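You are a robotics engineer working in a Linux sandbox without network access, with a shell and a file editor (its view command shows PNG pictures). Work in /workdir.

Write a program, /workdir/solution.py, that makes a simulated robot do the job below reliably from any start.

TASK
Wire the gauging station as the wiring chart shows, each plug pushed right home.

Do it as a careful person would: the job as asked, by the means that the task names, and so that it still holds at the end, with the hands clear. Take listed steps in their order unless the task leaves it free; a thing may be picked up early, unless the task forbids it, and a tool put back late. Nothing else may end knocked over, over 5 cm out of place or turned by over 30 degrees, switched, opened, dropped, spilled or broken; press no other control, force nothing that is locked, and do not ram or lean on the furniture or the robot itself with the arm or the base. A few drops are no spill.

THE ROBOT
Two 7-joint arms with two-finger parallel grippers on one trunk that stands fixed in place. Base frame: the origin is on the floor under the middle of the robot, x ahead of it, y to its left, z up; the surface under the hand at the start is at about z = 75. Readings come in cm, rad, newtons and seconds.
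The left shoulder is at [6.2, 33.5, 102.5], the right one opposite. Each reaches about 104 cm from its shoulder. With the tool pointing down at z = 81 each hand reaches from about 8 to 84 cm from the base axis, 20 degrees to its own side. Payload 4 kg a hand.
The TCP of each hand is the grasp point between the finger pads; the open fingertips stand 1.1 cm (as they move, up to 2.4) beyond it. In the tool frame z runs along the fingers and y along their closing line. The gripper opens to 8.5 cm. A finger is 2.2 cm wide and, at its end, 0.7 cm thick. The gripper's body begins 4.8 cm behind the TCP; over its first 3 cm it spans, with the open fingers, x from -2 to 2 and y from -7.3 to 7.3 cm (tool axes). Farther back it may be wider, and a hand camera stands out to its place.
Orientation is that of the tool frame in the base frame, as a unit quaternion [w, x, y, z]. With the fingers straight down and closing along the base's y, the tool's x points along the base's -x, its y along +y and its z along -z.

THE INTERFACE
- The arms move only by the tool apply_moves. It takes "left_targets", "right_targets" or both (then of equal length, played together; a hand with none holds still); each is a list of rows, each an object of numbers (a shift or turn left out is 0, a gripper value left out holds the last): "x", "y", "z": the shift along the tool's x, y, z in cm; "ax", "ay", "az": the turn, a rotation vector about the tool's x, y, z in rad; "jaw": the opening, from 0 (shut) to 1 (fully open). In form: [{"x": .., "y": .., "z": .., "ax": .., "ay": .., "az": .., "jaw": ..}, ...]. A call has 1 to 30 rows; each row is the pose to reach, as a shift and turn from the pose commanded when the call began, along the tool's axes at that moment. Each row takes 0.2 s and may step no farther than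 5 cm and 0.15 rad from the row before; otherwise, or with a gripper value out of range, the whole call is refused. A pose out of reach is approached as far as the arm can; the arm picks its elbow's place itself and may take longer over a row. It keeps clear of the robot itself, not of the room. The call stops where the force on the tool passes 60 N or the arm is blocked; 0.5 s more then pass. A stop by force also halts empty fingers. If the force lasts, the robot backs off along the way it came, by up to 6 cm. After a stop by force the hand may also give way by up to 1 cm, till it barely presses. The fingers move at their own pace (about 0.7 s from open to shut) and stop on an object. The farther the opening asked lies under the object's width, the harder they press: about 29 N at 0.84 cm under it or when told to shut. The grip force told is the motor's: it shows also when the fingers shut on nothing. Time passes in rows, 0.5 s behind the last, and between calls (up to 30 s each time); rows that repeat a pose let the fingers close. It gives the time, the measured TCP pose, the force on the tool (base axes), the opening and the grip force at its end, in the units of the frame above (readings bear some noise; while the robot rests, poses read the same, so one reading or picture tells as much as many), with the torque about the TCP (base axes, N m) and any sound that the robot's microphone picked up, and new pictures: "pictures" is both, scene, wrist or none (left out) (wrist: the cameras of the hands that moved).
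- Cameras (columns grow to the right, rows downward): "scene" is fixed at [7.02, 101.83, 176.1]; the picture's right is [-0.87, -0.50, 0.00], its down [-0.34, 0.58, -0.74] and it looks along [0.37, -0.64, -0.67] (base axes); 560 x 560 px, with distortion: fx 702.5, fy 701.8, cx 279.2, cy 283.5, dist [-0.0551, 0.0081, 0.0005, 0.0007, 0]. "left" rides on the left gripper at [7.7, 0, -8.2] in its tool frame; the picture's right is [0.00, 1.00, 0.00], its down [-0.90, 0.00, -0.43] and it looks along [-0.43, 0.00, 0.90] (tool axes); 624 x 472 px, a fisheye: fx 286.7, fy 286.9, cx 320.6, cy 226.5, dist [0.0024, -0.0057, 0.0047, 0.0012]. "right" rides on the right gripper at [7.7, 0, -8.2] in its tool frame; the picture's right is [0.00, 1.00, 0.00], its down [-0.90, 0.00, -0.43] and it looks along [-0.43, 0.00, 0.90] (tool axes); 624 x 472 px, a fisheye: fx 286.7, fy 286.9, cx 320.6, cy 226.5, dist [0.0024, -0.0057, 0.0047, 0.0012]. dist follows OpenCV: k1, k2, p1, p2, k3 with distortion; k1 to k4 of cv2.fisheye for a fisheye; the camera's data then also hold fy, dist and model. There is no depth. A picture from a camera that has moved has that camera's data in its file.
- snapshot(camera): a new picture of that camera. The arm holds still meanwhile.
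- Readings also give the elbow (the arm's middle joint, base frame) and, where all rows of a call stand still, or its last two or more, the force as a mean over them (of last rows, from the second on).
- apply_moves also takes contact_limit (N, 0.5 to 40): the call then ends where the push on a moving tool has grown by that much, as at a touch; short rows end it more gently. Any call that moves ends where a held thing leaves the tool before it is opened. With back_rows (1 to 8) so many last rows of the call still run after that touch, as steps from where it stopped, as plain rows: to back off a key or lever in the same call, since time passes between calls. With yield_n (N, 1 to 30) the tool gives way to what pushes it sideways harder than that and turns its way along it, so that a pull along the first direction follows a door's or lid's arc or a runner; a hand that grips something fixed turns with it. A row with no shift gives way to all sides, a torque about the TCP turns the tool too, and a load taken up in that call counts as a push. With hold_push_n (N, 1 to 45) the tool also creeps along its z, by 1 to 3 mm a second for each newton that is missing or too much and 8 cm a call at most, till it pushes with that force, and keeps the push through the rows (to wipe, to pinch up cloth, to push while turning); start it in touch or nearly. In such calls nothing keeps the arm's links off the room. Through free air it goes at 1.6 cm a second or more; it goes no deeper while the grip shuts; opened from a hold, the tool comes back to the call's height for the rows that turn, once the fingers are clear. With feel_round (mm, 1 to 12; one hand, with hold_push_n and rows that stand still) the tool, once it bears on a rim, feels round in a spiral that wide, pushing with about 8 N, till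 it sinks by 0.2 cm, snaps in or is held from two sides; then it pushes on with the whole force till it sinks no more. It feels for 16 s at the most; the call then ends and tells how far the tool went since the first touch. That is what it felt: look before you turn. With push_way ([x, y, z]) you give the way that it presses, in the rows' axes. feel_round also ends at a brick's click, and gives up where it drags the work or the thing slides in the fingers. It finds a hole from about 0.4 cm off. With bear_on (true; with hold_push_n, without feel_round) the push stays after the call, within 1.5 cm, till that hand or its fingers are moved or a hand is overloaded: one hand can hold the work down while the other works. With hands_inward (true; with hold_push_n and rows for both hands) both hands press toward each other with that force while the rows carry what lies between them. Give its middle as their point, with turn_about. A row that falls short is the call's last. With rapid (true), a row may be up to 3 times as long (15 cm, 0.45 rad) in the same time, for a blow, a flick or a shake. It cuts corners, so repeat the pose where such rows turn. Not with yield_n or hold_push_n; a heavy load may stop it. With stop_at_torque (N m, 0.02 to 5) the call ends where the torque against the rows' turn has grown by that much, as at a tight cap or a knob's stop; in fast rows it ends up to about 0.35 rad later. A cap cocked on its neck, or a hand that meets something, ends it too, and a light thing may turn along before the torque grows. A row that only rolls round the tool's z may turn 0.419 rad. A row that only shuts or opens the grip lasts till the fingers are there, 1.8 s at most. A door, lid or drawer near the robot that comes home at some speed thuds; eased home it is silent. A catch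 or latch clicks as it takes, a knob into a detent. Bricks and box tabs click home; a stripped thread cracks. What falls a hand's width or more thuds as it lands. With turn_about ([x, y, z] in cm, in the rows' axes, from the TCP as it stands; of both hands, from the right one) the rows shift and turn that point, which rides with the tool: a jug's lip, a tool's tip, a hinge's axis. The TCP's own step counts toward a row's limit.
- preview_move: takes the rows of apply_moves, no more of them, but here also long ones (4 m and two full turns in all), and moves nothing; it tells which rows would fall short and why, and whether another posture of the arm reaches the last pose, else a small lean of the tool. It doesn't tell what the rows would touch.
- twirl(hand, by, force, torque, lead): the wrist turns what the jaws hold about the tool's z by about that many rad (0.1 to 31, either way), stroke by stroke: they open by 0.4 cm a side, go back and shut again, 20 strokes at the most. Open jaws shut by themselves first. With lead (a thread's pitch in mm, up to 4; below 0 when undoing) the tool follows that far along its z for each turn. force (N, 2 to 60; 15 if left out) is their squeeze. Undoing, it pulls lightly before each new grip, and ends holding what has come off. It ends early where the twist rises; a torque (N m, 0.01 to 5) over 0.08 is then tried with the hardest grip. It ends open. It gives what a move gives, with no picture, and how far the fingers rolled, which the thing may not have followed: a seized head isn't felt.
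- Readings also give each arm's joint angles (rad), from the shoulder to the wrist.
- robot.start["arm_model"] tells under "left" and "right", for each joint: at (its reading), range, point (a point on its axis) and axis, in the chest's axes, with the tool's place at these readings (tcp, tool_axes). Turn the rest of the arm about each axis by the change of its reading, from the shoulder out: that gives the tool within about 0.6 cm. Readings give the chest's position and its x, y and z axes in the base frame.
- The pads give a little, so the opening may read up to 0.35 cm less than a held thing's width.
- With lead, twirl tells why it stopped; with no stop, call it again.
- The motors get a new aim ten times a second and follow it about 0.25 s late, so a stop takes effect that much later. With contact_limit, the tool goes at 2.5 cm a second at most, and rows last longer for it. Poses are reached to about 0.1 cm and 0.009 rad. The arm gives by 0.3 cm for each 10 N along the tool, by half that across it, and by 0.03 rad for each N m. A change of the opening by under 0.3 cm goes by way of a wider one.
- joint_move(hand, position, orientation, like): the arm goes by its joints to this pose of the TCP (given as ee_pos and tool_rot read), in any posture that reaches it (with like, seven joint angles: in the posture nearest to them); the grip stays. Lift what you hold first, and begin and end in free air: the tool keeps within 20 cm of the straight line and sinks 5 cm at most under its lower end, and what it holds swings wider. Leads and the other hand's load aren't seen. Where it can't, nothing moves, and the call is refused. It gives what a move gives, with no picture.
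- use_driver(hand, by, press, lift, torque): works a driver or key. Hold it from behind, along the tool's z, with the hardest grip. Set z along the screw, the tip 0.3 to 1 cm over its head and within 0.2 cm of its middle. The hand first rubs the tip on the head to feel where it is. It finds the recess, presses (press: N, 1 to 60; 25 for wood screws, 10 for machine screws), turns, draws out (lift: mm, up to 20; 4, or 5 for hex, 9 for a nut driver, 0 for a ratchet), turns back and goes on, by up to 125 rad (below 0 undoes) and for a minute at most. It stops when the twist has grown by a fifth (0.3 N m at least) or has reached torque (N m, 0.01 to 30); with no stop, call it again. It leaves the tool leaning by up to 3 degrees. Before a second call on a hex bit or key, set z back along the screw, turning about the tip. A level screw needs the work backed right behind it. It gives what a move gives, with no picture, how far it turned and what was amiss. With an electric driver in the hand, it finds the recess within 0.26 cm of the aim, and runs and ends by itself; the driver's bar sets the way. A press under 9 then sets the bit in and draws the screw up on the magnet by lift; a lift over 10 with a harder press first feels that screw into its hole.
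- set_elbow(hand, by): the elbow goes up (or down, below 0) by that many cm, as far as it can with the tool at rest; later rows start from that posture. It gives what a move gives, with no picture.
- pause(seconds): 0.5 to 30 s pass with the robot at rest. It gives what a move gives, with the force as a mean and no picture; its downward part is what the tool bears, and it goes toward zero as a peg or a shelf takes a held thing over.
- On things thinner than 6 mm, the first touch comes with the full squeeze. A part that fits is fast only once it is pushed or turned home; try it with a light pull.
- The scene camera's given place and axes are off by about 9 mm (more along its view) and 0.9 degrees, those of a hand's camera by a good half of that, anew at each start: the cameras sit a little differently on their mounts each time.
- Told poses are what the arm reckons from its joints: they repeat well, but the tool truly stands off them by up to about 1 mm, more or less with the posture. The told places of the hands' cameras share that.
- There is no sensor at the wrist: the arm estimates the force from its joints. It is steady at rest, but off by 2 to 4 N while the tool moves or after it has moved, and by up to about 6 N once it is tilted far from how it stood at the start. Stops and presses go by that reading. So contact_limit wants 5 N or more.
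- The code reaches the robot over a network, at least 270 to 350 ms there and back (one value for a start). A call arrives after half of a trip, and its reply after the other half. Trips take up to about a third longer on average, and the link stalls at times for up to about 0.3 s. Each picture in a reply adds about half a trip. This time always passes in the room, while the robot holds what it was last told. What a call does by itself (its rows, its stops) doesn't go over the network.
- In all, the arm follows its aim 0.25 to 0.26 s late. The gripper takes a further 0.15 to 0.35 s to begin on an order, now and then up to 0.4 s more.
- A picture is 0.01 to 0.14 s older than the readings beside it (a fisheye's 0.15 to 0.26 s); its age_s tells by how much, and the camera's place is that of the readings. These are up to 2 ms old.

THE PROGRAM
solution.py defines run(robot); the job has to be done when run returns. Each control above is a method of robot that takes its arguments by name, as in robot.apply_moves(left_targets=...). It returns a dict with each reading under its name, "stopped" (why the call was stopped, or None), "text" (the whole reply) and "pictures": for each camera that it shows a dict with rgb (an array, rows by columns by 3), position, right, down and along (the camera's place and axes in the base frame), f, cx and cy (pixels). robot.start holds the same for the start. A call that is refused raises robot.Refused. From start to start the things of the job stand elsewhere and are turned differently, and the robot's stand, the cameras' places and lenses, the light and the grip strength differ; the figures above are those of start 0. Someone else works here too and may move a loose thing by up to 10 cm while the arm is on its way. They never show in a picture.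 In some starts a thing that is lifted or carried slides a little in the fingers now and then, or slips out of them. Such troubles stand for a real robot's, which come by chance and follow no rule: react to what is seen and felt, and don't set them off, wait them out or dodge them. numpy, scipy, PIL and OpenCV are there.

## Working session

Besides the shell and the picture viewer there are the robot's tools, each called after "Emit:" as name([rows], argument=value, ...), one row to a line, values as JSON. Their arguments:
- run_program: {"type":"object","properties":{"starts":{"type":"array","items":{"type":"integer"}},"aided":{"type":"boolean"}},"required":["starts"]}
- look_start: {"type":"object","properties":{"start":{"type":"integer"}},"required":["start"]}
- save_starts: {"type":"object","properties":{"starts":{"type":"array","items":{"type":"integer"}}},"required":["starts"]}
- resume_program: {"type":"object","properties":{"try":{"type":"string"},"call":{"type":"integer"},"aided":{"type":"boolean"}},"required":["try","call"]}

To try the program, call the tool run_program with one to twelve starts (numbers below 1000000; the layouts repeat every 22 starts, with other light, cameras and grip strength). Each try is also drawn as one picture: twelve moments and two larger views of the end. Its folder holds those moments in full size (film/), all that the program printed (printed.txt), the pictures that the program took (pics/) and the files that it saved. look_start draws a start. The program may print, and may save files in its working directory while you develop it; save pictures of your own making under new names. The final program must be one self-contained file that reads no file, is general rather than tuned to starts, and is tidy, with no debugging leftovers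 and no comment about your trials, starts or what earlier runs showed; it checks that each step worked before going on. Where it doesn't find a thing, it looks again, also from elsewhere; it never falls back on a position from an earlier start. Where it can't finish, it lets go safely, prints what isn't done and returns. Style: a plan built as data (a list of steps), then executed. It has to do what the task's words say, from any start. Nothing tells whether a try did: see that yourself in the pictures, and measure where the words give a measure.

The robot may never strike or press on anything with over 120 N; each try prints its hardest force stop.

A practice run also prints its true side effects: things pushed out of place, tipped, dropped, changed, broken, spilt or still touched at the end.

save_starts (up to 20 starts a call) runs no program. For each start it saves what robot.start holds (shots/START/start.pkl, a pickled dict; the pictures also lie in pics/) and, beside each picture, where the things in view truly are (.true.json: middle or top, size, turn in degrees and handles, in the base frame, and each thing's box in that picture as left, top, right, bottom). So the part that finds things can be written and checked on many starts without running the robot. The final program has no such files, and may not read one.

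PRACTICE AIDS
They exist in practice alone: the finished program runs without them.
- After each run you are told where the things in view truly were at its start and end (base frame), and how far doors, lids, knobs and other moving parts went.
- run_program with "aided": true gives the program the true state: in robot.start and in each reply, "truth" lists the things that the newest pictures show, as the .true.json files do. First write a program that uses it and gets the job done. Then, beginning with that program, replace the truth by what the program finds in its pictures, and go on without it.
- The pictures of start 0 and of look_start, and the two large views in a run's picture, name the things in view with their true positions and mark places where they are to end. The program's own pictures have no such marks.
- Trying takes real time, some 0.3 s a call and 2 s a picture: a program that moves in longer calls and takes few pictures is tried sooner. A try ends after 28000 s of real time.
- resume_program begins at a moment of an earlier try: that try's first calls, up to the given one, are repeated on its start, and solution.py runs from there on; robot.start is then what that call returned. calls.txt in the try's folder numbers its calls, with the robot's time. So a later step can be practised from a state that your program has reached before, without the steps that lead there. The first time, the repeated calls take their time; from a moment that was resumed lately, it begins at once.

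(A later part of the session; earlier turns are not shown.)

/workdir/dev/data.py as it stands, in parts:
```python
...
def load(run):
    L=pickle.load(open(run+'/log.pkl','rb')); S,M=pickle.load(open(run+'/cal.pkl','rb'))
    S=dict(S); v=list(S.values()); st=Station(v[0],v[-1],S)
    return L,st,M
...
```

Emit:
run_program(starts=[22,25,26,27,29,32,35,37,41,42,43,30])

```text
start 22: the program ran to its end; ended at 1545 s after 611 calls; force stops 0; side effects: none; picture: runs/014_start22/film.png
truly, at the start (base frame, cm): green lead middle [44.4, 24.0, 75.2]; green plug middle [50.5, 50.8, 75.7], turned -52.0 degrees; green plug middle [38.3, -2.8, 75.7], turned -79.0 degrees; white lead middle [46.1, 0.3, 75.2]; white plug middle [47.1, 28.0, 75.7], turned -111.0 degrees; white plug middle [45.3, -27.3, 75.7], turned -44.0 degrees; red lead middle [53.5, 12.1, 75.3]; red plug middle [54.2, 39.4, 75.7], turned -4.0 degrees; red plug middle [53.1, -15.2, 75.7], turned -150.0 degrees; blue lead middle [55.3, -2.8, 75.3]; blue plug middle [54.3, 24.3, 75.8], turned -157.0 degrees; blue plug middle [55.6, -30.1, 75.7], turned -48.0 degrees; black lead middle [65.7, 18.0, 75.2]; black plug middle [66.3, 45.7, 75.7], turned -63.0 degrees; black plug middle [65.1, -9.7, 75.7], turned -101.0 degrees; yellow lead middle [69.0, -7.4, 75.2]
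truly, at the end (base frame, cm): green lead middle [57.8, 19.8, 77.4]; green plug middle [69.8, 32.6, 79.1], turned -172.0 degrees; green plug middle [69.8, 19.0, 79.0], turned -33.0 degrees; white lead middle [57.0, 0.1, 76.9]; white plug middle [70.0, 3.0, 79.0], turned 101.0 degrees; white plug middle [70.0, -11.0, 79.0], turned 74.0 degrees; red lead middle [57.0, 25.4, 76.7]; red plug middle [69.7, 40.2, 79.1], turned -92.0 degrees; red plug middle [69.8, 15.0, 79.0], turned -84.0 degrees; blue lead middle [56.0, 17.8, 76.8]; blue plug middle [69.8, 28.8, 79.0], turned -90.0 degrees; blue plug middle [69.8, 11.0, 79.0], turned -87.0 degrees; black lead middle [56.4, -9.6, 76.7]; black plug middle [70.0, -1.0, 79.0], turned 102.0 degrees; black plug middle [70.0, -22.0, 79.0], turned 89.0 degrees; yellow lead middle [63.3, 1.2, 76.0]
the yellow plug is not where it can be taken
the yellow plug is not where it can be taken
the yellow plug is not where it can be taken
the yellow plug is not where it can be taken
the yellow plug is not where it can be taken
the yellow plug is not where it can be taken
the black plug is not where it can be taken
the yellow plug is not where it can be taken
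the yellow plug lies where the fingers cannot get at it
the yellow plug lies where the fingers cannot get at it
the yellow plug lies where the fingers cannot get at it
the yellow plug lies where the fingers cannot get at it
the yellow plug lies where the fingers cannot get at it
the yellow plug lies where the fingers cannot get at it
the yellow plug lies where the fingers cannot get at it
the yellow plug lies where the fingers cannot get at it
the yellow plug lies where the fingers cannot get at it
the yellow plug lies where the fingers cannot get at it
the yellow plug lies where the fingers cannot get at it
the yellow plug lies where the fingers cannot get at it
the yellow plug lies where the fingers cannot get at it
the yellow plug lies where the fingers cannot get at it
the yellow plug lies where the fingers cannot get at it
the yellow plug lies where the fingers cannot get at it
the yellow plug lies where the fingers cannot get at it
Not done: probe B

start 25: the program ran to its end; ended at 1034 s after 410 calls; force stops 0; side effects: none; picture: runs/014_start25/film.png
truly, at the start (base frame, cm): green lead middle [40.9, 5.0, 75.2]; green plug middle [39.8, 32.4, 75.7], turned -37.0 degrees; green plug middle [42.1, -22.5, 75.7], turned -64.0 degrees; white lead middle [49.3, -3.6, 75.2]; white plug middle [49.0, 24.1, 75.7], turned -108.0 degrees; white plug middle [49.6, -31.3, 75.7], turned -42.0 degrees; red lead middle [50.1, 22.7, 75.2]; red plug middle [48.0, 50.1, 75.7], turned -31.0 degrees; red plug middle [51.9, -4.7, 75.7], turned -16.0 degrees; blue lead middle [53.8, 9.3, 75.2]; blue plug middle [55.1, 36.8, 75.7], turned -105.0 degrees; blue plug middle [52.5, -18.1, 75.7], turned -74.0 degrees; black lead middle [67.9,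 23.0, 75.2]; black plug middle [68.5, 50.7, 75.7], turned -63.0 degrees; black plug middle [67.3, -4.7, 75.7], turned -101.0 degrees; yellow lead middle [58.9, 0.5, 75.2]
truly, at the end (base frame, cm): green lead middle [55.5, 25.3, 77.0]; green plug middle [69.7, 32.6, 79.1], turned -167.0 degrees; green plug middle [69.7, 19.0, 79.1], turned -84.0 degrees; white lead middle [55.7, -3.9, 77.1]; white plug middle [70.0, 3.0, 79.0], turned 91.0 degrees; white plug middle [70.0, -11.0, 78.9], turned 153.0 degrees; red lead middle [56.5, 27.2, 76.8]; red plug middle [69.7, 40.2, 79.1], turned 177.0 degrees; red plug middle [69.7, 15.0, 79.0], turned -63.0 degrees; blue lead middle [56.3, 17.0, 76.9]; blue plug middle [69.7, 28.8, 79.1], turned -92.0 degrees; blue plug middle [69.7, 11.0, 79.0], turned -85.0 degrees; black lead middle [58.1, -12.9, 78.1]; black plug middle [69.7, -1.0, 79.0], turned -92.0 degrees; black plug middle [70.0, -22.0, 79.0], turned -91.0 degrees; yellow lead middle [57.5, 20.2, 76.6]
something keeps the fingers off the black plug
the fingers did not get the black plug alone
the fingers did not get the black plug alone
the black plug lies where the fingers cannot get at it
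the black plug lies where the fingers cannot get at it
the right arm was stopped: stopped (right hand): the held thing left the tool; the commanded pose is now the measured one
Done: every plug is home.

start 26: the program ran to its end; ended at 2199 s after 839 calls; force stops 0; side effects: none; picture: runs/014_start26/film.png
truly, at the start (base frame, cm): green lead middle [31.6, 1.9, 75.2]; green plug middle [33.9, 29.2, 75.7], turned -44.0 degrees; green plug middle [29.3, -25.5, 75.7], turned -71.0 degrees; white lead middle [33.4, -10.3, 75.2]; white plug middle [36.6, 17.2, 75.7], turned -115.0 degrees; white plug middle [30.2, -37.8, 75.7], turned -49.0 degrees; red lead middle [38.3, -7.9, 75.2]; red plug middle [41.3, 19.4, 75.7], turned -51.0 degrees; red plug middle [35.3, -35.2, 75.7], turned -54.0 degrees; blue lead middle [46.2, -15.3, 75.2]; blue plug middle [46.1, 12.2, 75.7], turned -103.0 degrees; blue plug middle [46.3, -42.8, 75.7], turned -67.0 degrees; black lead middle [52.9, -0.7, 75.2]; black plug middle [47.7, 26.5, 75.7], turned -48.0 degrees; black plug middle [58.1, -27.9, 75.7], turned -135.0 degrees; yellow lead middle [57.8, -18.8, 75.2]
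truly, at the end (base frame, cm): green lead middle [45.6, 10.1, 76.7]; green plug middle [59.7, 17.6, 79.0], turned -91.0 degrees; green plug middle [59.7, 4.0, 79.0], turned 54.0 degrees; white lead middle [48.6, -13.7, 77.0]; white plug middle [60.0, -12.0, 79.0], turned 92.0 degrees; white plug middle [60.0, -26.0, 79.0], turned -63.0 degrees; red lead middle [46.6, 11.7, 76.7]; red plug middle [59.7, 25.2, 79.1], turned 166.0 degrees; red plug middle [59.7, 0.0, 79.0], turned -63.0 degrees; blue lead middle [45.6, 3.6, 76.5]; blue plug middle [59.4, 13.7, 79.0], turned -87.0 degrees; blue plug middle [59.7, -4.0, 78.9], turned 161.0 degrees; black lead middle [52.7, -19.4, 77.0]; black plug middle [60.0, -16.0, 79.0], turned 91.0 degrees; black plug middle [60.0, -37.0, 79.0], turned 89.0 degrees; yellow lead middle [54.6, 10.0, 78.5]
the left arm finds no way to [ 30. -37.  91.]
something keeps the fingers off the white plug
the left arm finds no way to [ 31. -34.  91.]
something keeps the fingers off the white plug
the left arm finds no way to [ 31. -34.  91.]
something keeps the fingers off the white plug
the yellow plug lies where the fingers cannot get at it
the yellow plug lies where the fingers cannot get at it
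the yellow plug lies where the fingers cannot get at it
the yellow plug lies where the fingers cannot get at it
the yellow plug lies where the fingers cannot get at it
the yellow plug lies where the fingers cannot get at it
the yellow plug lies where the fingers cannot get at it
the yellow plug lies where the fingers cannot get at it
the yellow plug lies where the fingers cannot get at it
the yellow plug lies where the fingers cannot get at it
the yellow plug is not where it can be taken
the yellow plug lies where the fingers cannot get at it
the yellow plug lies where the fingers cannot get at it
the yellow plug lies where the fingers cannot get at it
the yellow plug is not where it can be taken
the yellow plug lies where the fingers cannot get at it
the yellow plug lies where the fingers cannot get at it
the yellow plug lies where the fingers cannot get at it
the yellow plug lies where the fingers cannot get at it
the yellow plug is not where it can be taken
Not done: probe B

start 27: the program ran to its end; ended at 914 s after 381 calls; force stops 0; side effects: none; picture: runs/014_start27/film.png
truly, at the start (base frame, cm): green lead middle [33.8, -0.1, 75.2]; green plug middle [36.3, 27.3, 75.7], turned 136.0 degrees; green plug middle [29.9, -27.2, 75.7], turned -15.0 degrees; white lead middle [34.0, -13.4, 75.2]; white plug middle [36.7, 14.1, 75.7], turned -74.0 degrees; white plug middle [31.1, -41.0, 75.7], turned -57.0 degrees; red lead middle [50.2, -1.7, 75.2]; red plug middle [45.2, 25.2, 75.7], turned -122.0 degrees; red plug middle [55.1, -28.6, 75.7], turned -22.0 degrees; blue lead middle [58.2, -15.9, 75.2]; blue plug middle [57.9, 11.6, 75.7], turned -103.0 degrees; blue plug middle [58.5, -43.3, 75.7], turned -67.0 degrees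; black lead middle [48.5, -13.2, 75.2]; black plug middle [48.0, 13.9, 75.7], turned -103.0 degrees; black plug middle [48.2, -40.7, 75.7], turned -142.0 degrees; yellow lead middle [46.7, -7.3, 75.3]
truly, at the end (base frame, cm): green lead middle [45.6, 9.9, 76.9]; green plug middle [59.7, 17.6, 79.1], turned 156.0 degrees; green plug middle [59.7, 4.0, 79.1], turned 36.0 degrees; white lead middle [39.0, -16.3, 76.5]; white plug middle [60.0, -12.0, 79.0], turned 117.0 degrees; white plug middle [31.4, -38.2, 75.7], turned 179.0 degrees; red lead middle [48.6, 8.4, 77.2]; red plug middle [59.7, 25.2, 79.0], turned -96.0 degrees; red plug middle [59.8, 0.0, 79.0], turned 52.0 degrees; blue lead middle [51.9, 0.4, 76.5]; blue plug middle [59.7, 13.8, 79.1], turned -91.0 degrees; blue plug middle [59.7, -4.0, 79.1], turned -154.0 degrees; black lead middle [46.4, -23.9, 76.6]; black plug middle [60.0, -16.0, 79.0], turned 97.0 degrees; black plug middle [60.0, -37.0, 79.0], turned -63.0 degrees; yellow lead middle [47.3, 5.4, 77.2]
the red plug is not where it can be taken
the black plug is not where it can be taken
the white plug is not where it can be taken
the white plug is not where it can be taken
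the white plug is not where it can be taken
the white plug is not where it can be taken
the white plug is not where it can be taken
the white plug is not where it can be taken
the white plug is not where it can be taken
the white plug is not where it can be taken
the white plug is not where it can be taken
the white plug is not where it can be taken
the white plug is not where it can be taken
the white plug is not where it can be taken
the white plug is not where it can be taken
the white plug is not where it can be taken
the white plug is not where it can be taken
the white plug is not where it can be taken
the white plug is not where it can be taken
the white plug is not where it can be taken
Not done: signal lamp

start 29: the program ran to its end; ended at 1911 s after 765 calls; force stops 0; side effects: none; picture: runs/014_start29/film.png
truly, at the start (base frame, cm): green lead middle [35.7, -0.5, 75.2]; green plug middle [32.2, 26.8, 75.7], turned -6.0 degrees; green plug middle [39.3, -27.7, 75.7], turned -34.0 degrees; white lead middle [43.8, -1.7, 75.3]; white plug middle [41.9, 25.3, 75.7], turned -3.0 degrees; white plug middle [44.5, -28.8, 75.7], turned -88.0 degrees; red lead middle [43.1, 10.3, 75.3]; red plug middle [49.6, 37.0, 75.7], turned -57.0 degrees; red plug middle [36.4, -16.4, 75.8], turned -107.0 degrees; blue lead middle [61.3, 10.8, 75.2]; blue plug middle [59.5, 38.2, 75.7], turned 20.0 degrees; blue plug middle [63.1, -16.7, 75.7], turned 47.0 degrees; black lead middle [55.0, 12.2, 75.3]; black plug middle [55.2, 39.9, 75.7], turned -24.0 degrees; black plug middle [56.9, -15.4, 75.7], turned -80.0 degrees; yellow lead middle [55.7, 3.1, 75.2]
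truly, at the end (base frame, cm): green lead middle [53.5, 13.4, 78.2]; green plug middle [64.8, 27.6, 79.0], turned -104.0 degrees; green plug middle [64.7, 14.0, 79.1], turned -28.0 degrees; white lead middle [51.7, -6.1, 77.0]; white plug middle [65.0, -2.0, 79.0], turned 65.0 degrees; white plug middle [65.0, -16.0, 79.0], turned -90.0 degrees; red lead middle [54.9, 16.4, 77.6]; red plug middle [64.7, 35.0, 79.0], turned -31.0 degrees; red plug middle [64.7, 9.9, 79.0], turned 114.0 degrees; blue lead middle [52.6, 10.2, 76.7]; blue plug middle [64.7, 23.7, 78.9], turned 2.0 degrees; blue plug middle [64.8, 6.0, 79.0], turned 19.0 degrees; black lead middle [54.9, -9.8, 77.7]; black plug middle [65.0, -5.9, 79.0], turned -91.0 degrees; black plug middle [65.0, -27.0, 79.0], turned -91.0 degrees; yellow lead middle [53.1, 14.4, 76.8]
the blue plug is not where it can be taken
the blue plug is not where it can be taken
the blue plug is not where it can be taken
the blue plug is not where it can be taken
something keeps the fingers off the blue plug
no loose red plug is in sight
no loose red plug is in sight
no loose red plug is in sight
no loose red plug is in sight
no loose red plug is in sight
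Done: every plug is home.

start 32: the program ran to its end; ended at 965 s after 416 calls; force stops 0; side effects: none; picture: runs/014_start32/film.png
truly, at the start (base frame, cm): green lead middle [31.2, -9.6, 75.2]; green plug middle [33.1, 17.8, 75.7], turned -43.0 degrees; green plug middle [29.2, -37.0, 75.7], turned -70.0 degrees; white lead middle [42.1, -13.7, 75.2]; white plug middle [39.3, 13.8, 75.7], turned -103.0 degrees; white plug middle [45.0, -41.3, 75.7], turned -36.0 degrees; red lead middle [38.1, 0.9, 75.2]; red plug middle [37.0, 28.3, 75.7], turned -42.0 degrees; red plug middle [39.3, -26.6, 75.7], turned -45.0 degrees; blue lead middle [53.7, -15.9, 75.3]; blue plug middle [58.6, 11.2, 75.8], turned -104.0 degrees; blue plug middle [49.6, -43.1, 75.7], turned 167.0 degrees; black lead middle [47.6, 5.3, 75.2]; black plug middle [47.2, 33.0, 75.7], turned -61.0 degrees; black plug middle [48.0, -22.4, 75.7], turned -98.0 degrees; yellow lead middle [57.5, -8.9, 75.2]
truly, at the end (base frame, cm): green lead middle [45.5, 15.6, 76.9]; green plug middle [59.7, 22.6, 79.1], turned 99.0 degrees; green plug middle [59.7, 9.0, 79.1], turned 53.0 degrees; white lead middle [45.6, -14.3, 76.8]; white plug middle [60.0, -7.0, 79.0], turned -91.0 degrees; white plug middle [60.0, -21.0, 79.0], turned -89.0 degrees; red lead middle [46.6, 16.5, 76.9]; red plug middle [59.7, 30.2, 79.1], turned -92.0 degrees; red plug middle [59.7, 5.0, 79.1], turned 22.0 degrees; blue lead middle [50.1, 3.7, 77.3]; blue plug middle [59.7, 18.8, 79.0], turned -88.0 degrees; blue plug middle [59.8, 1.0, 79.0], turned -91.0 degrees; black lead middle [46.6, -19.3, 76.5]; black plug middle [60.0, -11.0, 79.0], turned 89.0 degrees; black plug middle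 [60.0, -32.0, 79.0], turned 89.0 degrees; yellow lead middle [52.9, 8.4, 76.4]
the left arm finds no way to [ 29. -36.  91.]
something keeps the fingers off the green plug
the left arm finds no way to [ 29. -36.  91.]
something keeps the fingers off the green plug
the left arm finds no way to [ 29. -36.  91.]
something keeps the fingers off the green plug
the black plug is not where it can be taken
Done: every plug is home.

start 35: the program ran to its end; ended at 923 s after 407 calls; force stops 0; side effects: none; picture: runs/014_start35/film.png
truly, at the start (base frame, cm): green lead middle [43.0, 6.7, 75.2]; green plug middle [47.2, 33.8, 75.7], turned -48.0 degrees; green plug middle [38.7, -20.5, 75.7], turned -75.0 degrees; white lead middle [48.6, -10.9, 75.2]; white plug middle [47.8, 16.8, 75.7], turned -107.0 degrees; white plug middle [49.5, -38.6, 75.7], turned -40.0 degrees; red lead middle [62.2, 8.7, 75.3]; red plug middle [56.8, 35.5, 75.7], turned -159.0 degrees; red plug middle [67.7, -18.2, 75.7], turned 0.0 degrees; blue lead middle [61.8, -20.6, 75.3]; blue plug middle [67.5, 6.1, 75.7], turned -177.0 degrees; blue plug middle [56.3, -47.4, 75.7], turned -23.0 degrees; black lead middle [62.4, -5.1, 75.4]; black plug middle [67.2, 22.2, 75.7], turned -8.0 degrees; black plug middle [57.5, -32.4, 75.7], turned 175.0 degrees; yellow lead middle [59.4, -12.6, 75.4]
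truly, at the end (base frame, cm): green lead middle [55.5, 10.6, 76.9]; green plug middle [69.7, 17.6, 79.1], turned 160.0 degrees; green plug middle [69.7, 4.0, 79.1], turned 25.0 degrees; white lead middle [55.8, -17.2, 76.7]; white plug middle [70.0, -12.0, 79.0], turned -90.0 degrees; white plug middle [70.0, -26.0, 79.0], turned -90.0 degrees; red lead middle [59.7, 7.6, 76.9]; red plug middle [69.7, 25.2, 79.0], turned -88.0 degrees; red plug middle [69.7, -0.1, 79.0], turned 95.0 degrees; blue lead middle [57.3, -3.7, 76.3]; blue plug middle [67.9, -7.1, 75.7], turned 97.0 degrees; blue plug middle [69.8, -4.0, 79.0], turned 43.0 degrees; black lead middle [62.4, -18.8, 76.9]; black plug middle [70.0, -16.0, 79.0], turned -92.0 degrees; black plug middle [70.0, -36.9, 79.0], turned 89.0 degrees; yellow lead middle [57.6, 4.5, 76.8]
the blue plug is not where it can be taken
the blue plug lies where the fingers cannot get at it
the blue plug lies where the fingers cannot get at it
the blue plug lies where the fingers cannot get at it
the blue plug lies where the fingers cannot get at it
the blue plug lies where the fingers cannot get at it
the blue plug lies where the fingers cannot get at it
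the blue plug lies where the fingers cannot get at it
the blue plug lies where the fingers cannot get at it
the blue plug lies where the fingers cannot get at it
the blue plug lies where the fingers cannot get at it
the blue plug lies where the fingers cannot get at it
the blue plug lies where the fingers cannot get at it
the blue plug lies where the fingers cannot get at it
the blue plug lies where the fingers cannot get at it
the blue plug lies where the fingers cannot get at it
the blue plug lies where the fingers cannot get at it
the blue plug lies where the fingers cannot get at it
the blue plug lies where the fingers cannot get at it
the blue plug lies where the fingers cannot get at it
the blue plug lies where the fingers cannot get at it
the blue plug lies where the fingers cannot get at it
the blue plug lies where the fingers cannot get at it
the blue plug lies where the fingers cannot get at it
the blue plug lies where the fingers cannot get at it
the blue plug lies where the fingers cannot get at it
the blue plug lies where the fingers cannot get at it
the blue plug lies where the fingers cannot get at it
the blue plug lies where the fingers cannot get at it
the blue plug lies where the fingers cannot get at it
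Not done: probe D

start 37: the program ran to its end; ended at 1216 s after 492 calls; force stops 0; side effects: none; picture: runs/014_start37/film.png
truly, at the start (base frame, cm): green lead middle [32.6, -4.5, 75.4]; green plug middle [33.0, 22.5, 75.7], turned -1.0 degrees; green plug middle [33.9, -31.5, 75.7], turned 174.0 degrees; white lead middle [32.9, -7.1, 75.3]; white plug middle [37.8, 20.2, 75.8], turned -99.0 degrees; white plug middle [29.1, -34.5, 75.7], turned -45.0 degrees; red lead middle [38.4, 5.3, 75.2]; red plug middle [35.2, 32.6, 75.7], turned -49.0 degrees; red plug middle [41.8, -21.9, 75.7], turned -34.0 degrees; blue lead middle [57.1, -5.1, 75.2]; blue plug middle [56.5, 22.4, 75.7], turned -154.0 degrees; blue plug middle [57.9, -32.6, 75.7], turned -63.0 degrees; black lead middle [53.6, 14.4, 75.3]; black plug middle [57.9, 41.7, 75.7], turned -40.0 degrees; black plug middle [48.4, -12.7, 75.7], turned -105.0 degrees; yellow lead middle [50.9, -0.5, 75.2]
truly, at the end (base frame, cm): green lead middle [45.6, 16.1, 76.8]; green plug middle [59.8, 22.6, 79.1], turned 166.0 degrees; green plug middle [59.8, 9.0, 79.0], turned -90.0 degrees; white lead middle [51.8, -19.8, 77.9]; white plug middle [60.0, -7.0, 79.0], turned -85.0 degrees; white plug middle [60.0, -21.0, 79.1], turned -92.0 degrees; red lead middle [47.0, 15.1, 76.9]; red plug middle [59.8, 30.2, 79.0], turned -91.0 degrees; red plug middle [59.7, 5.0, 79.1], turned 37.0 degrees; blue lead middle [54.5, 2.5, 79.1]; blue plug middle [59.7, 1.0, 79.0], turned 111.0 degrees; blue plug middle [59.7, 18.8, 79.0], turned -127.0 degrees; black lead middle [51.0, -19.6, 77.0]; black plug middle [60.0, -10.9, 79.0], turned 76.0 degrees; black plug middle [60.0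, -32.0, 79.0], turned -89.0 degrees; yellow lead middle [55.0, 5.1, 79.0]
the yellow plug is not where it can be taken
something keeps the fingers off the black plug
something keeps the fingers off the black plug
something keeps the fingers off the black plug
something keeps the fingers off the black plug
something keeps the fingers off the black plug
something keeps the fingers off the black plug
the white plug is not where it can be taken
the white plug is not where it can be taken
the white plug is not where it can be taken
the white plug is not where it can be taken
the white plug is not where it can be taken
the white plug is not where it can be taken
the black plug did not snap into start sensor
the fingers did not get the black plug alone
the black plug is not where it can be taken
Done: every plug is home.

start 41: the program ran to its end; ended at 910 s after 385 calls; force stops 0; side effects: none; picture: runs/014_start41/film.png
truly, at the start (base frame, cm): green lead middle [35.3, 11.1, 75.2]; green plug middle [35.5, 38.5, 75.7], turned -176.0 degrees; green plug middle [35.0, -16.4, 75.7], turned -8.0 degrees; white lead middle [39.7, -1.6, 75.3]; white plug middle [32.9, 25.3, 75.8], turned -71.0 degrees; white plug middle [44.6, -28.8, 75.7], turned -168.0 degrees; red lead middle [44.0, 11.2, 75.2]; red plug middle [42.6, 38.6, 75.7], turned -41.0 degrees; red plug middle [45.5, -16.3, 75.7], turned -45.0 degrees; blue lead middle [49.3, -10.2, 75.2]; blue plug middle [51.2, 17.2, 75.7], turned -107.0 degrees; blue plug middle [47.4, -37.6, 75.7], turned -71.0 degrees; black lead middle [52.6, 12.4, 75.2]; black plug middle [52.6, 40.1, 75.7], turned -62.0 degrees; black plug middle [52.6, -15.3, 75.7], turned -99.0 degrees; yellow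 lead middle [62.6, -2.8, 75.2]
truly, at the end (base frame, cm): green lead middle [50.6, 20.5, 76.5]; green plug middle [64.8, 27.6, 79.0], turned 152.0 degrees; green plug middle [64.8, 14.0, 78.9], turned 166.0 degrees; white lead middle [51.4, -5.3, 77.1]; white plug middle [64.9, -2.0, 79.0], turned 86.0 degrees; white plug middle [65.0, -16.0, 79.0], turned 62.0 degrees; red lead middle [52.0, 21.0, 76.7]; red plug middle [64.8, 35.2, 79.1], turned -172.0 degrees; red plug middle [64.8, 10.0, 79.0], turned 131.0 degrees; blue lead middle [52.9, 9.4, 76.6]; blue plug middle [64.8, 23.8, 79.0], turned -90.0 degrees; blue plug middle [64.6, 5.9, 79.0], turned 113.0 degrees; black lead middle [53.1, -12.0, 76.8]; black plug middle [65.0, -6.0, 79.0], turned 91.0 degrees; black plug middle [65.0, -27.0, 79.0], turned 90.0 degrees; yellow lead middle [58.5, 15.3, 77.0]
the blue plug is not where it can be taken
the blue plug is not where it can be taken
the blue plug is not where it can be taken
the white plug is not where it can be taken
Done: every plug is home.

start 42: the program ran to its end; ended at 2211 s after 773 calls; force stops 0; side effects: none; picture: runs/014_start42/film.png
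truly, at the start (base frame, cm): green lead middle [35.8, -4.5, 75.2]; green plug middle [37.0, 23.0, 75.7], turned -42.0 degrees; green plug middle [34.7, -31.9, 75.7], turned -69.0 degrees; white lead middle [52.7, -12.1, 75.2]; white plug middle [52.2, 15.6, 75.7], turned -109.0 degrees; white plug middle [53.2, -39.8, 75.7], turned -41.0 degrees; red lead middle [44.1, 10.0, 75.2]; red plug middle [40.9, 37.2, 75.7], turned -38.0 degrees; red plug middle [47.2, -17.3, 75.7], turned -41.0 degrees; blue lead middle [62.5, -2.9, 75.2]; blue plug middle [61.0, 24.5, 75.7], turned -100.0 degrees; blue plug middle [64.0, -30.3, 75.7], turned -65.0 degrees; black lead middle [57.6, 19.4, 75.2]; black plug middle [61.7, 46.8, 75.7], turned -69.0 degrees; black plug middle [54.8, -8.1, 75.7], turned -150.0 degrees; yellow lead middle [64.5, -12.1, 75.2]
truly, at the end (base frame, cm): green lead middle [50.8, 19.0, 76.7]; green plug middle [64.7, 27.6, 79.1], turned -93.0 degrees; green plug middle [64.7, 13.9, 78.9], turned 140.0 degrees; white lead middle [51.7, -6.1, 76.8]; white plug middle [65.0, -1.9, 79.0], turned 89.0 degrees; white plug middle [65.0, -16.0, 79.0], turned -89.0 degrees; red lead middle [51.8, 20.7, 76.7]; red plug middle [64.7, 35.2, 79.1], turned -92.0 degrees; red plug middle [64.7, 10.0, 79.0], turned -88.0 degrees; blue lead middle [54.5, 8.1, 77.0]; blue plug middle [64.7, 23.7, 79.0], turned 143.0 degrees; blue plug middle [64.7, 6.0, 79.1], turned 72.0 degrees; black lead middle [57.9, 10.1, 78.2]; black plug middle [65.0, -5.9, 79.0], turned 88.0 degrees; black plug middle [50.7, 7.0, 75.7], turned 10.0 degrees; yellow lead middle [52.4, 14.7, 77.0]
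the red plug did not snap into unit 2
the black plug is not where it can be taken
the fingers did not get the black plug alone
the black plug is not where it can be taken
the black plug is not where it can be taken
the black plug is not where it can be taken
the black plug is not where it can be taken
the black plug is not where it can be taken
the black plug is not where it can be taken
the black plug is not where it can be taken
the black plug is not where it can be taken
the black plug is not where it can be taken
the black plug is not where it can be taken
the black plug is not where it can be taken
the black plug is not where it can be taken
the black plug is not where it can be taken
the black plug is not where it can be taken
the black plug is not where it can be taken
the black plug is not where it can be taken
Not done: start sensor

start 43: the program ran to its end; ended at 2040 s after 831 calls; force stops 0; side effects: none; picture: runs/014_start43/film.png
truly, at the start (base frame, cm): green lead middle [30.1, -8.6, 75.2]; green plug middle [29.0, 18.8, 75.7], turned -37.0 degrees; green plug middle [31.1, -36.1, 75.7], turned -64.0 degrees; white lead middle [35.1, -17.9, 75.2]; white plug middle [37.7, 9.7, 75.7], turned -114.0 degrees; white plug middle [32.7, -45.5, 75.7], turned -47.0 degrees; red lead middle [39.7, 4.0, 75.2]; red plug middle [36.8, 31.4, 75.7], turned -38.0 degrees; red plug middle [42.5, -23.3, 75.7], turned -42.0 degrees; blue lead middle [43.7, -5.4, 75.2]; blue plug middle [43.2, 22.1, 75.7], turned -102.0 degrees; blue plug middle [44.2, -32.9, 75.7], turned -66.0 degrees; black lead middle [54.5, 7.2, 75.2]; black plug middle [52.7, 34.6, 75.7], turned -99.0 degrees; black plug middle [56.7, -20.1, 75.7], turned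 -29.0 degrees; yellow lead middle [51.7, -18.9, 75.3]
truly, at the end (base frame, cm): green lead middle [30.1, -8.6, 75.2]; green plug middle [29.0, 18.8, 75.7], turned -37.0 degrees; green plug middle [31.1, -36.1, 75.7], turned -64.0 degrees; white lead middle [45.7, -18.8, 76.8]; white plug middle [60.0, -12.0, 79.0], turned -98.0 degrees; white plug middle [60.0, -26.0, 79.0], turned -41.0 degrees; red lead middle [41.4, 5.8, 76.1]; red plug middle [37.1, 28.6, 75.7], turned 6.0 degrees; red plug middle [59.8, 0.0, 79.1], turned 36.0 degrees; blue lead middle [46.4, 1.7, 76.9]; blue plug middle [59.7, 13.8, 79.1], turned -92.0 degrees; blue plug middle [59.8, -4.0, 79.0], turned 58.0 degrees; black lead middle [55.1, -23.3, 77.0]; black plug middle [60.0, -16.0, 79.0], turned 90.0 degrees; black plug middle [60.0, -37.0, 79.0], turned 90.0 degrees; yellow lead middle [46.4, -14.4, 76.0]
ething keeps the fingers off the green plug
the left arm finds no way to [ 31. -35.  91.]
something keeps the fingers off the green plug
the yellow plug lies where the fingers cannot get at it
the yellow plug lies where the fingers cannot get at it
the yellow plug lies where the fingers cannot get at it
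the yellow plug lies where the fingers cannot get at it
the yellow plug lies where the fingers cannot get at it
the yellow plug lies where the fingers cannot get at it
the red plug is not where it can be taken
the red plug is not where it can be taken
the red plug is not where it can be taken
the red plug is not where it can be taken
the red plug is not where it can be taken
the red plug is not where it can be taken
the green plug is not where it can be taken
the green plug is not where it can be taken
the green plug is not where it can be taken
the green plug is not where it can be taken
the green plug is not where it can be taken
the green plug is not where it can be taken
the yellow plug lies where the fingers cannot get at it
the yellow plug lies where the fingers cannot get at it
the yellow plug lies where the fingers cannot get at it
the yellow plug lies where the fingers cannot get at it
the yellow plug lies where the fingers cannot get at it
the yellow plug lies where the fingers cannot get at it
the left arm finds no way to [ 31. -35.  91.]
something keeps the fingers off the green plug
the left arm finds no way to [ 31. -35.  91.]
something keeps the fingers off the green plug
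the left arm finds no way to [ 31. -35.  91.]
something keeps the fingers off the green plug
the yellow plug lies where the fingers cannot get at it
the yellow plug lies where the fingers cannot get at it
the yellow plug lies where the fingers cannot get at it
the yellow plug lies where the fingers cannot get at it
the yellow plug lies where the fingers cannot get at it
the yellow plug lies where the fingers cannot get at it
the red plug is not where it can be taken
the red plug is not where it can be taken
the red plug is not where it can be taken
the red plug is not where it can be taken
the red plug is not where it can be taken
the red plug is not where it can be taken
the green plug is not where it can be taken
the green plug is not where it can be taken
the green plug is not where it can be taken
the green plug is not where it can be taken
the green plug is not where it can be taken
the green plug is not where it can be taken
Not done: probe A, probe B, probe C, unit 1

start 30: the program ran to its end; ended at 1067 s after 456 calls; force stops 0; side effects: none; picture: runs/014_start30/film.png
truly, at the start (base frame, cm): green lead middle [42.2, -5.7, 75.2]; green plug middle [42.0, 21.8, 75.7], turned -39.0 degrees; green plug middle [42.3, -33.2, 75.7], turned -66.0 degrees; white lead middle [46.9, -23.2, 75.2]; white plug middle [49.4, 4.4, 75.7], turned -114.0 degrees; white plug middle [44.5, -50.8, 75.7], turned -47.0 degrees; red lead middle [60.2, 1.8, 75.2]; red plug middle [54.1, 28.6, 75.7], turned 13.0 degrees; red plug middle [65.1, -25.2, 75.7], turned -176.0 degrees; blue lead middle [52.8, -23.1, 75.2]; blue plug middle [55.8, 4.2, 75.7], turned -110.0 degrees; blue plug middle [49.8, -50.4, 75.7], turned -74.0 degrees; black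 lead middle [60.5, -3.0, 75.5]; black plug middle [62.1, 23.9, 75.7], turned 11.0 degrees; black plug middle [57.8, -30.3, 75.7], turned 177.0 degrees; yellow lead middle [65.8, -15.6, 75.2]
truly, at the end (base frame, cm): green lead middle [55.6, 4.9, 76.9]; green plug middle [69.8, 12.6, 79.1], turned 149.0 degrees; green plug middle [69.7, -1.0, 79.0], turned 41.0 degrees; white lead middle [58.0, -19.2, 76.9]; white plug middle [70.0, -16.9, 79.0], turned -8.0 degrees; white plug middle [70.0, -31.0, 79.0], turned -90.0 degrees; red lead middle [63.3, -0.2, 78.6]; red plug middle [69.7, -5.1, 79.0], turned 65.0 degrees; red plug middle [69.7, 20.1, 79.0], turned 93.0 degrees; blue lead middle [61.5, 6.1, 77.7]; blue plug middle [69.8, -9.0, 79.1], turned 133.0 degrees; blue plug middle [69.8, 8.8, 79.0], turned -91.0 degrees; black lead middle [63.8, -24.1, 78.0]; black plug middle [70.0, -21.0, 79.0], turned -90.0 degrees; black plug middle [70.0, -41.9, 79.0], turned 88.0 degrees; yellow lead middle [63.2, -0.2, 76.5]
the red plug is not where it can be taken
the blue plug did not snap into unit 3
Done: every plug is home.
```

```bash
cd /workdir && cat > dev/notes.sh <<'E'
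# compact notes with picture numbers: notes.sh RUN
awk '/ pic /{p=$3} /^## /{sub(/^## /,""); gsub(/array\(/,""); gsub(/\)/,""); gsub(/ +/," "); gsub(/\[ /,"["); gsub(/ ,/,","); if ($0!~/^(held|chart)/) print "p" p, $0}' $1/trace.txt | cut -c1-${2:-150}
E
for s in 22 25 26 27 29 32 35 37 41 42 43 30; do echo "== $s"; sh dev/notes.sh runs/014_start$s | grep ' rake\| rock' | head -14 | cut -c1-60 | tr '\n' ';'; echo; done
```

```text
== 22
p15 rake yellow [20.16 2.45 1.55] 0.99;p16 rake yellow [20.04 4.7 1.61] 0.0;p17 rake yellow [75.29 2.5 -1.53] 0.0;p18 rake black [49.86 6.35 -1.57] 0.0;p19 rake black [-5.54 5.19 1.53] 0.0;p49 rake black [-6.69 -4.21 0.79] 0.0;p56 rake black [-6.74 -4.21 0.79] 0.0;p63 rake black [-6.74 -4.26 0.79] 0.0;p70 rake black [-6.69 -4.26 0.78] 0.0;p84 rake black [-6.74 -4.26 0.77] 0.0;
== 25
p14 rake black [-10.42 2.93 1.51] 0.82;p15 rake black [45.08 4.04 -1.55] 0.0;p31 rake black [-6.43 -3.73 0.87] 0.0;
== 26
p15 rake yellow [16.58 7. 1.67] 0.0;p16 rake yellow [71.27 0.45 -1.42] 0.61;p19 rake yellow [71.17 0.45 -1.42] 0.61;p20 rake black [52.82 3.5 -1.4 ] 0.44;
== 27
p14 rake blue [68.65 2.98 -1.53] 0.68;p15 rake blue [68.52 5.73 -1.65] 0.0;p16 rake blue [13.58 3.56 1.53] 0.0;p17 rake red [53.84 6.35 -1.36] 0.0;
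== 29
p14 rake blue [51.88 3.45 -1.49] 0.0;p15 rake blue [-3.21 6.91 1.67] 0.0;p16 rake blue [51.24 9.7 -1.9 ] 0.0;p33 rake black [-6.43 -3.72 0.87] 0.0;p37 rake black [-6.38 -3.72 0.85] 0.0;p38 rake black [-3.74 15.97 1.96] 0.0;p39 rake black [-2.69 19.99 1.98] 0.0;p40 rake black [-1.09 23.71 2.16] 0.0;p41 rake black [-0.6 28.19 2.16] 0.0;p56 rake black [49.94 14.86 -1.76] 1.04;p61 rake red [2.52 31.7 2.4 ] 0.0;p134 rake green [22.02 7.97 0.91] 0.0;
== 32
p15 rake blue [18.98 2.91 1.32] 1.04;p16 rake blue [18.61 3.6 1.42] 0.0;p17 rake yellow [66.69 3.29 -1.51] 0.0;p36 rake blue [23.1 7.54 1.61] 0.0;
== 35
p14 rake red [43.88 3.66 -1.39] 0.0;p15 rake blue [19.23 3.97 1.32] 0.0;p16 rake black [3.28 4.31 1.46] 0.0;p17 rake yellow [64.15 5.08 -1.2 ] 0.0;
== 37
p14 rake blue [62.87 3.69 -1.53] 0.0;p15 rake blue [7.78 5.1 1.55] 0.0;p27 rock [-0. -0.07 -0.04] 0.0 0.0 True [-25.2 8.4 8.2];
== 41
p14 rake yellow [65.64 3.76 -1.51] 0.0;p15 rake yellow [10.4 3.99 1.53] 0.0;p26 rock [-0. -0.06 0.05] 0.0 0.0 True [-25.6 -5.5 5.3];
== 42
p14 rake yellow [74.99 1.33 -1.49] 0.84;p16 rake yellow [75.09 2.48 -1.59] 1.07;p17 rake yellow [74.99 4.1 -1.73] 0.0;p18 rake yellow [73.48 8.77 -2.23] 0.0;p19 rake yellow [19.49 3.89 1.57] 0.0;p20 rake blue [64.81 6.63 -2.02] 0.0;p33 rock [0. -0.04 0.01] 0.0 0.0 False [-24.9 -6.4 5.8];p33 rock [0. -0.04 0.01] 0.1 0.0 False [-25.6 -7.9 5.3];p33 rock [0. -0.04 0.01] -0.1 0.0 False [-22.9 -6.3 3.2];p33 rock [0. -0.04 0.01] 0.0 0.08 False [-25.3 -7.6 4.3];p33 rock [0. -0.04 0.01] 0.0 -0.08 False [-26.5 -7.1 4.3];p33 rock [0. -0.04 0.01] 0.2 0.0 False [-26. -5.5 2.6];
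== 43
p13 rake black [45.13 4.63 -1.59] 0.0;p32 rake black [43.12 7.93 -1.65] 0.0;p41 rock [0. -0.06 -0.01] 0.0 0.0 True [-24.2 -0.4 4.9];
== 30
p14 rake yellow [63.54 6.84 -1.57] 0.0;p15 rake yellow [8.56 4.55 1.51] 0.0;p16 rake red [45.76 6.4 -1.49] 0.0;p26 rock [-0. -0.07 0.01] 0.0 0.0 True [-24.4 -2. 2.4];p35 rake red [45.89 10.37 -1.78] 0.0;p61 rock [-0. -0.19 0.01] 0.0 0.0 False [-25.4 -6.7 5. ];p61 rock [-0. -0.19 0.01] 0.1 0.0 False [-24.8 -5.9 2.2];p61 rock [-0. -0.19 0.01] -0.1 0.0 False [-25.4 -5.4 1.4];p61 rock [-0. -0.19 0.01] 0.0 0.08 False [-24.6 -5.2 1. ];p61 rock [-0. -0.19 0.01] 0.0 -0.08 False [-25.5 -5.7 1.6];p61 rock [-0. -0.19 0.01] 0.2 0.0 False [-24. -5.6 0.7];
```

```bash
cd /workdir && for s in 22; do sh dev/notes.sh runs/014_start$s 120 | grep -i 'yellow\|black' | grep -v 'cannot get' | head -42; done; echo; sh dev/notes.sh runs/014_start42 120 | grep -A3 'black' | sed -n '3,42p'
```

```text
p15 draw out yellow [[20.16, 2.45, 1.55, 0.82], [75.29, 2.5, -1.53, 0.8 ]]
p15 rake yellow [20.16 2.45 1.55] 0.99
p16 draw out yellow [[20.04, 4.7, 1.61, 0.89], [75.29, 2.5, -1.53, 0.8 ]]
p16 rake yellow [20.04 4.7 1.61] 0.0
p17 draw out yellow [[20.15, 8.71, 1.73, 0.95], [75.29, 2.5, -1.53, 0.8 ]]
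p17 rake yellow [75.29 2.5 -1.53] 0.0
p18 draw out yellow [[73.68, 10.31, -2.05, 0.96], [20.15, 8.71, 1.73, 0.95]]
p18 draw out black [[49.86, 6.35, -1.57, 0.9 ], [-5.54, 5.19, 1.53, 0.87]]
p18 rake black [49.86 6.35 -1.57] 0.0
p19 draw out black [[-5.54, 5.19, 1.53, 0.87], [49.39, 10.61, -1.84, 0.75]]
p19 rake black [-5.54 5.19 1.53] 0.0
p20 draw out black [[-5.02, 9.15, 1.63, 0.85], [49.39, 10.61, -1.84, 0.75]]
p20 yellow unit 4 [[73.68, 10.31, -2.05, 0.96], [20.15, 8.71, 1.73, 0.95]]
p21 hover yellow ([-0.1, -0.3, 0. ], 0.0, 0.98
p22 black unit start [[-5.02, 9.15, 1.63, 0.85], [49.39, 10.61, -1.84, 0.75]]
p23 hover black ([0.05, 0.35, 0. ], 0.02, 0.89
p32 yellow probe B [[20.15, 8.71, 1.73, 0.95]]
p33 hover yellow None
p33 the yellow plug is not where it can be taken
p34 yellow probe B [[-22.79, 21.54, -3.03, 0.74]]
p35 hover yellow None
p35 the yellow plug is not where it can be taken
p36 yellow probe B [[-22.84, 21.59, -3.05, 0.73]]
p37 hover yellow None
p37 the yellow plug is not where it can be taken
p38 yellow probe B [[-22.84, 21.54, -3.05, 0.73]]
p39 hover yellow None
p39 the yellow plug is not where it can be taken
p40 yellow probe B [[-22.79, 21.54, -3.04, 0.74]]
p41 hover yellow None
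p41 the yellow plug is not where it can be taken
p42 yellow probe B [[-22.89, 21.54, -3.05, 0.73]]
p43 hover yellow None
p43 the yellow plug is not where it can be taken
p49 black start sensor [[-6.69, -4.21, 0.79, 0.64]]
p49 rake black [-6.69 -4.21 0.79] 0.0
p56 black start sensor [[-6.74, -4.21, 0.79, 0.65]]
p56 rake black [-6.74 -4.21 0.79] 0.0
p63 black start sensor [[-6.74, -4.26, 0.79, 0.65]]
p63 rake black [-6.74 -4.26 0.79] 0.0
p70 black start sensor [[-6.69, -4.26, 0.78, 0.65]]
p70 rake black [-6.69 -4.26 0.78] 0.0

p21 draw out red [[-2.09, 25.54, 1.71, 0.96], [52.67, 19.19, -1.46, 0.94]]
p21 draw out green [[67.35, 31.77, -1.63, 0.97], [12.25, 29.46, 1.57, 0.96]]
--
p25 black unit start [[-11.46, 4.72, 1.4, 0.94], [43.33, 11.63, -1.57, 0.96]]
p26 hover black ([0.15, 0.2, 0. ], 0.0, 0.89
p26 cover 0.0 beside 0.03
p26 closed 0.15 -0.05 1.4
p27 insert unit start True [0.25 0.07 0.09]
--
p47 black start sensor [[40.13, 13.28, -1.65, 0.78]]
p48 hover black None
p48 the black plug is not where it can be taken
p53 black start sensor [[26.53, 15.3, -1.3, 0.73]]
p54 hover black ([0., 0.1, 0. ], 0.0, 0.67
p54 cover 0.04 beside 0.21
p54 closed 0.15 0.96 0.24
p54 the fingers did not get the black plug alone
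p60 black start sensor [[27.48, 15.6, -1.53, 0.67]]
p61 hover black None
p61 the black plug is not where it can be taken
p67 black start sensor [[27.63, 15.65, -1.55, 0.66]]
p68 hover black None
p68 the black plug is not where it can be taken
p74 black start sensor [[27.63, 15.65, -1.55, 0.68]]
p75 hover black ([0.15, 1.45, 0. ], 2.93, 0.58
p76 hover black None
p76 the black plug is not where it can be taken
p82 black start sensor [[27.63, 15.65, -1.55, 0.66]]
p83 hover black None
p83 the black plug is not where it can be taken
p83 white signal lamp [[67.42, 15.6, -1.46, 0.88]]
p84 hover white ([-0.15, -0.4, 0. ], -0.02, 0.91
p84 cover 0.0 beside 0.63
--
p94 draw out black [[28.52, 15.81, -1.53, 0.87]]
p94 black start sensor [[28.52, 15.81, -1.53, 0.87]]
p95 hover black ([0., 0.55, 0. ], 3.04, 0.75
p96 hover black ([0., -0.75, 0. ], -3.04, 0.85
p97 hover black ([0.05, 0.8, 0. ], 3.06, 0.76
p98 hover black ([-0.05, -0.8, 0. ], -3.06, 0.84
```

```bash
cd /workdir && cat > dev/mont.py <<'E'
"""mont.py [-c] RUN:idx,idx RUN:idx ...  (-c: lower part only, half size rows)"""
import sys,pickle,cv2,numpy as np
ims=[]
for a in sys.argv[1:]:
    run,sel=a.split(':'); b,s=run.split('/'); l=pickle.load(open(f'/workdir/runs/{int(b):03d}_start{s}/log.pkl','rb'))
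    for i in sel.split(','):
        p=l[int(i)]; im=np.ascontiguousarray(p['rgb'][::-1,::-1,::-1][130:]); im=np.clip(im*(150/max(np.percentile(im,80),60)),0,255).astype(np.uint8)
        cv2.putText(im,f"{run}:{i} {p['hand'][0]} "+p['name'][-18:],(5,15),0,0.55,(0,255,255),2); ims.append(im)
n=3 if len(ims)!=4 and len(ims)>2 else min(2,len(ims))
while len(ims)%n: ims.append(ims[0]*0)
cv2.imwrite('/workdir/tmp/a.png',np.vstack([np.hstack(ims[i:i+n]) for i in range(0,len(ims),n)]))
E
python dev/mont.py 14/22:33,34,44,45,-1,-2 14/42:48,54,95
```

```text
(no output)
```

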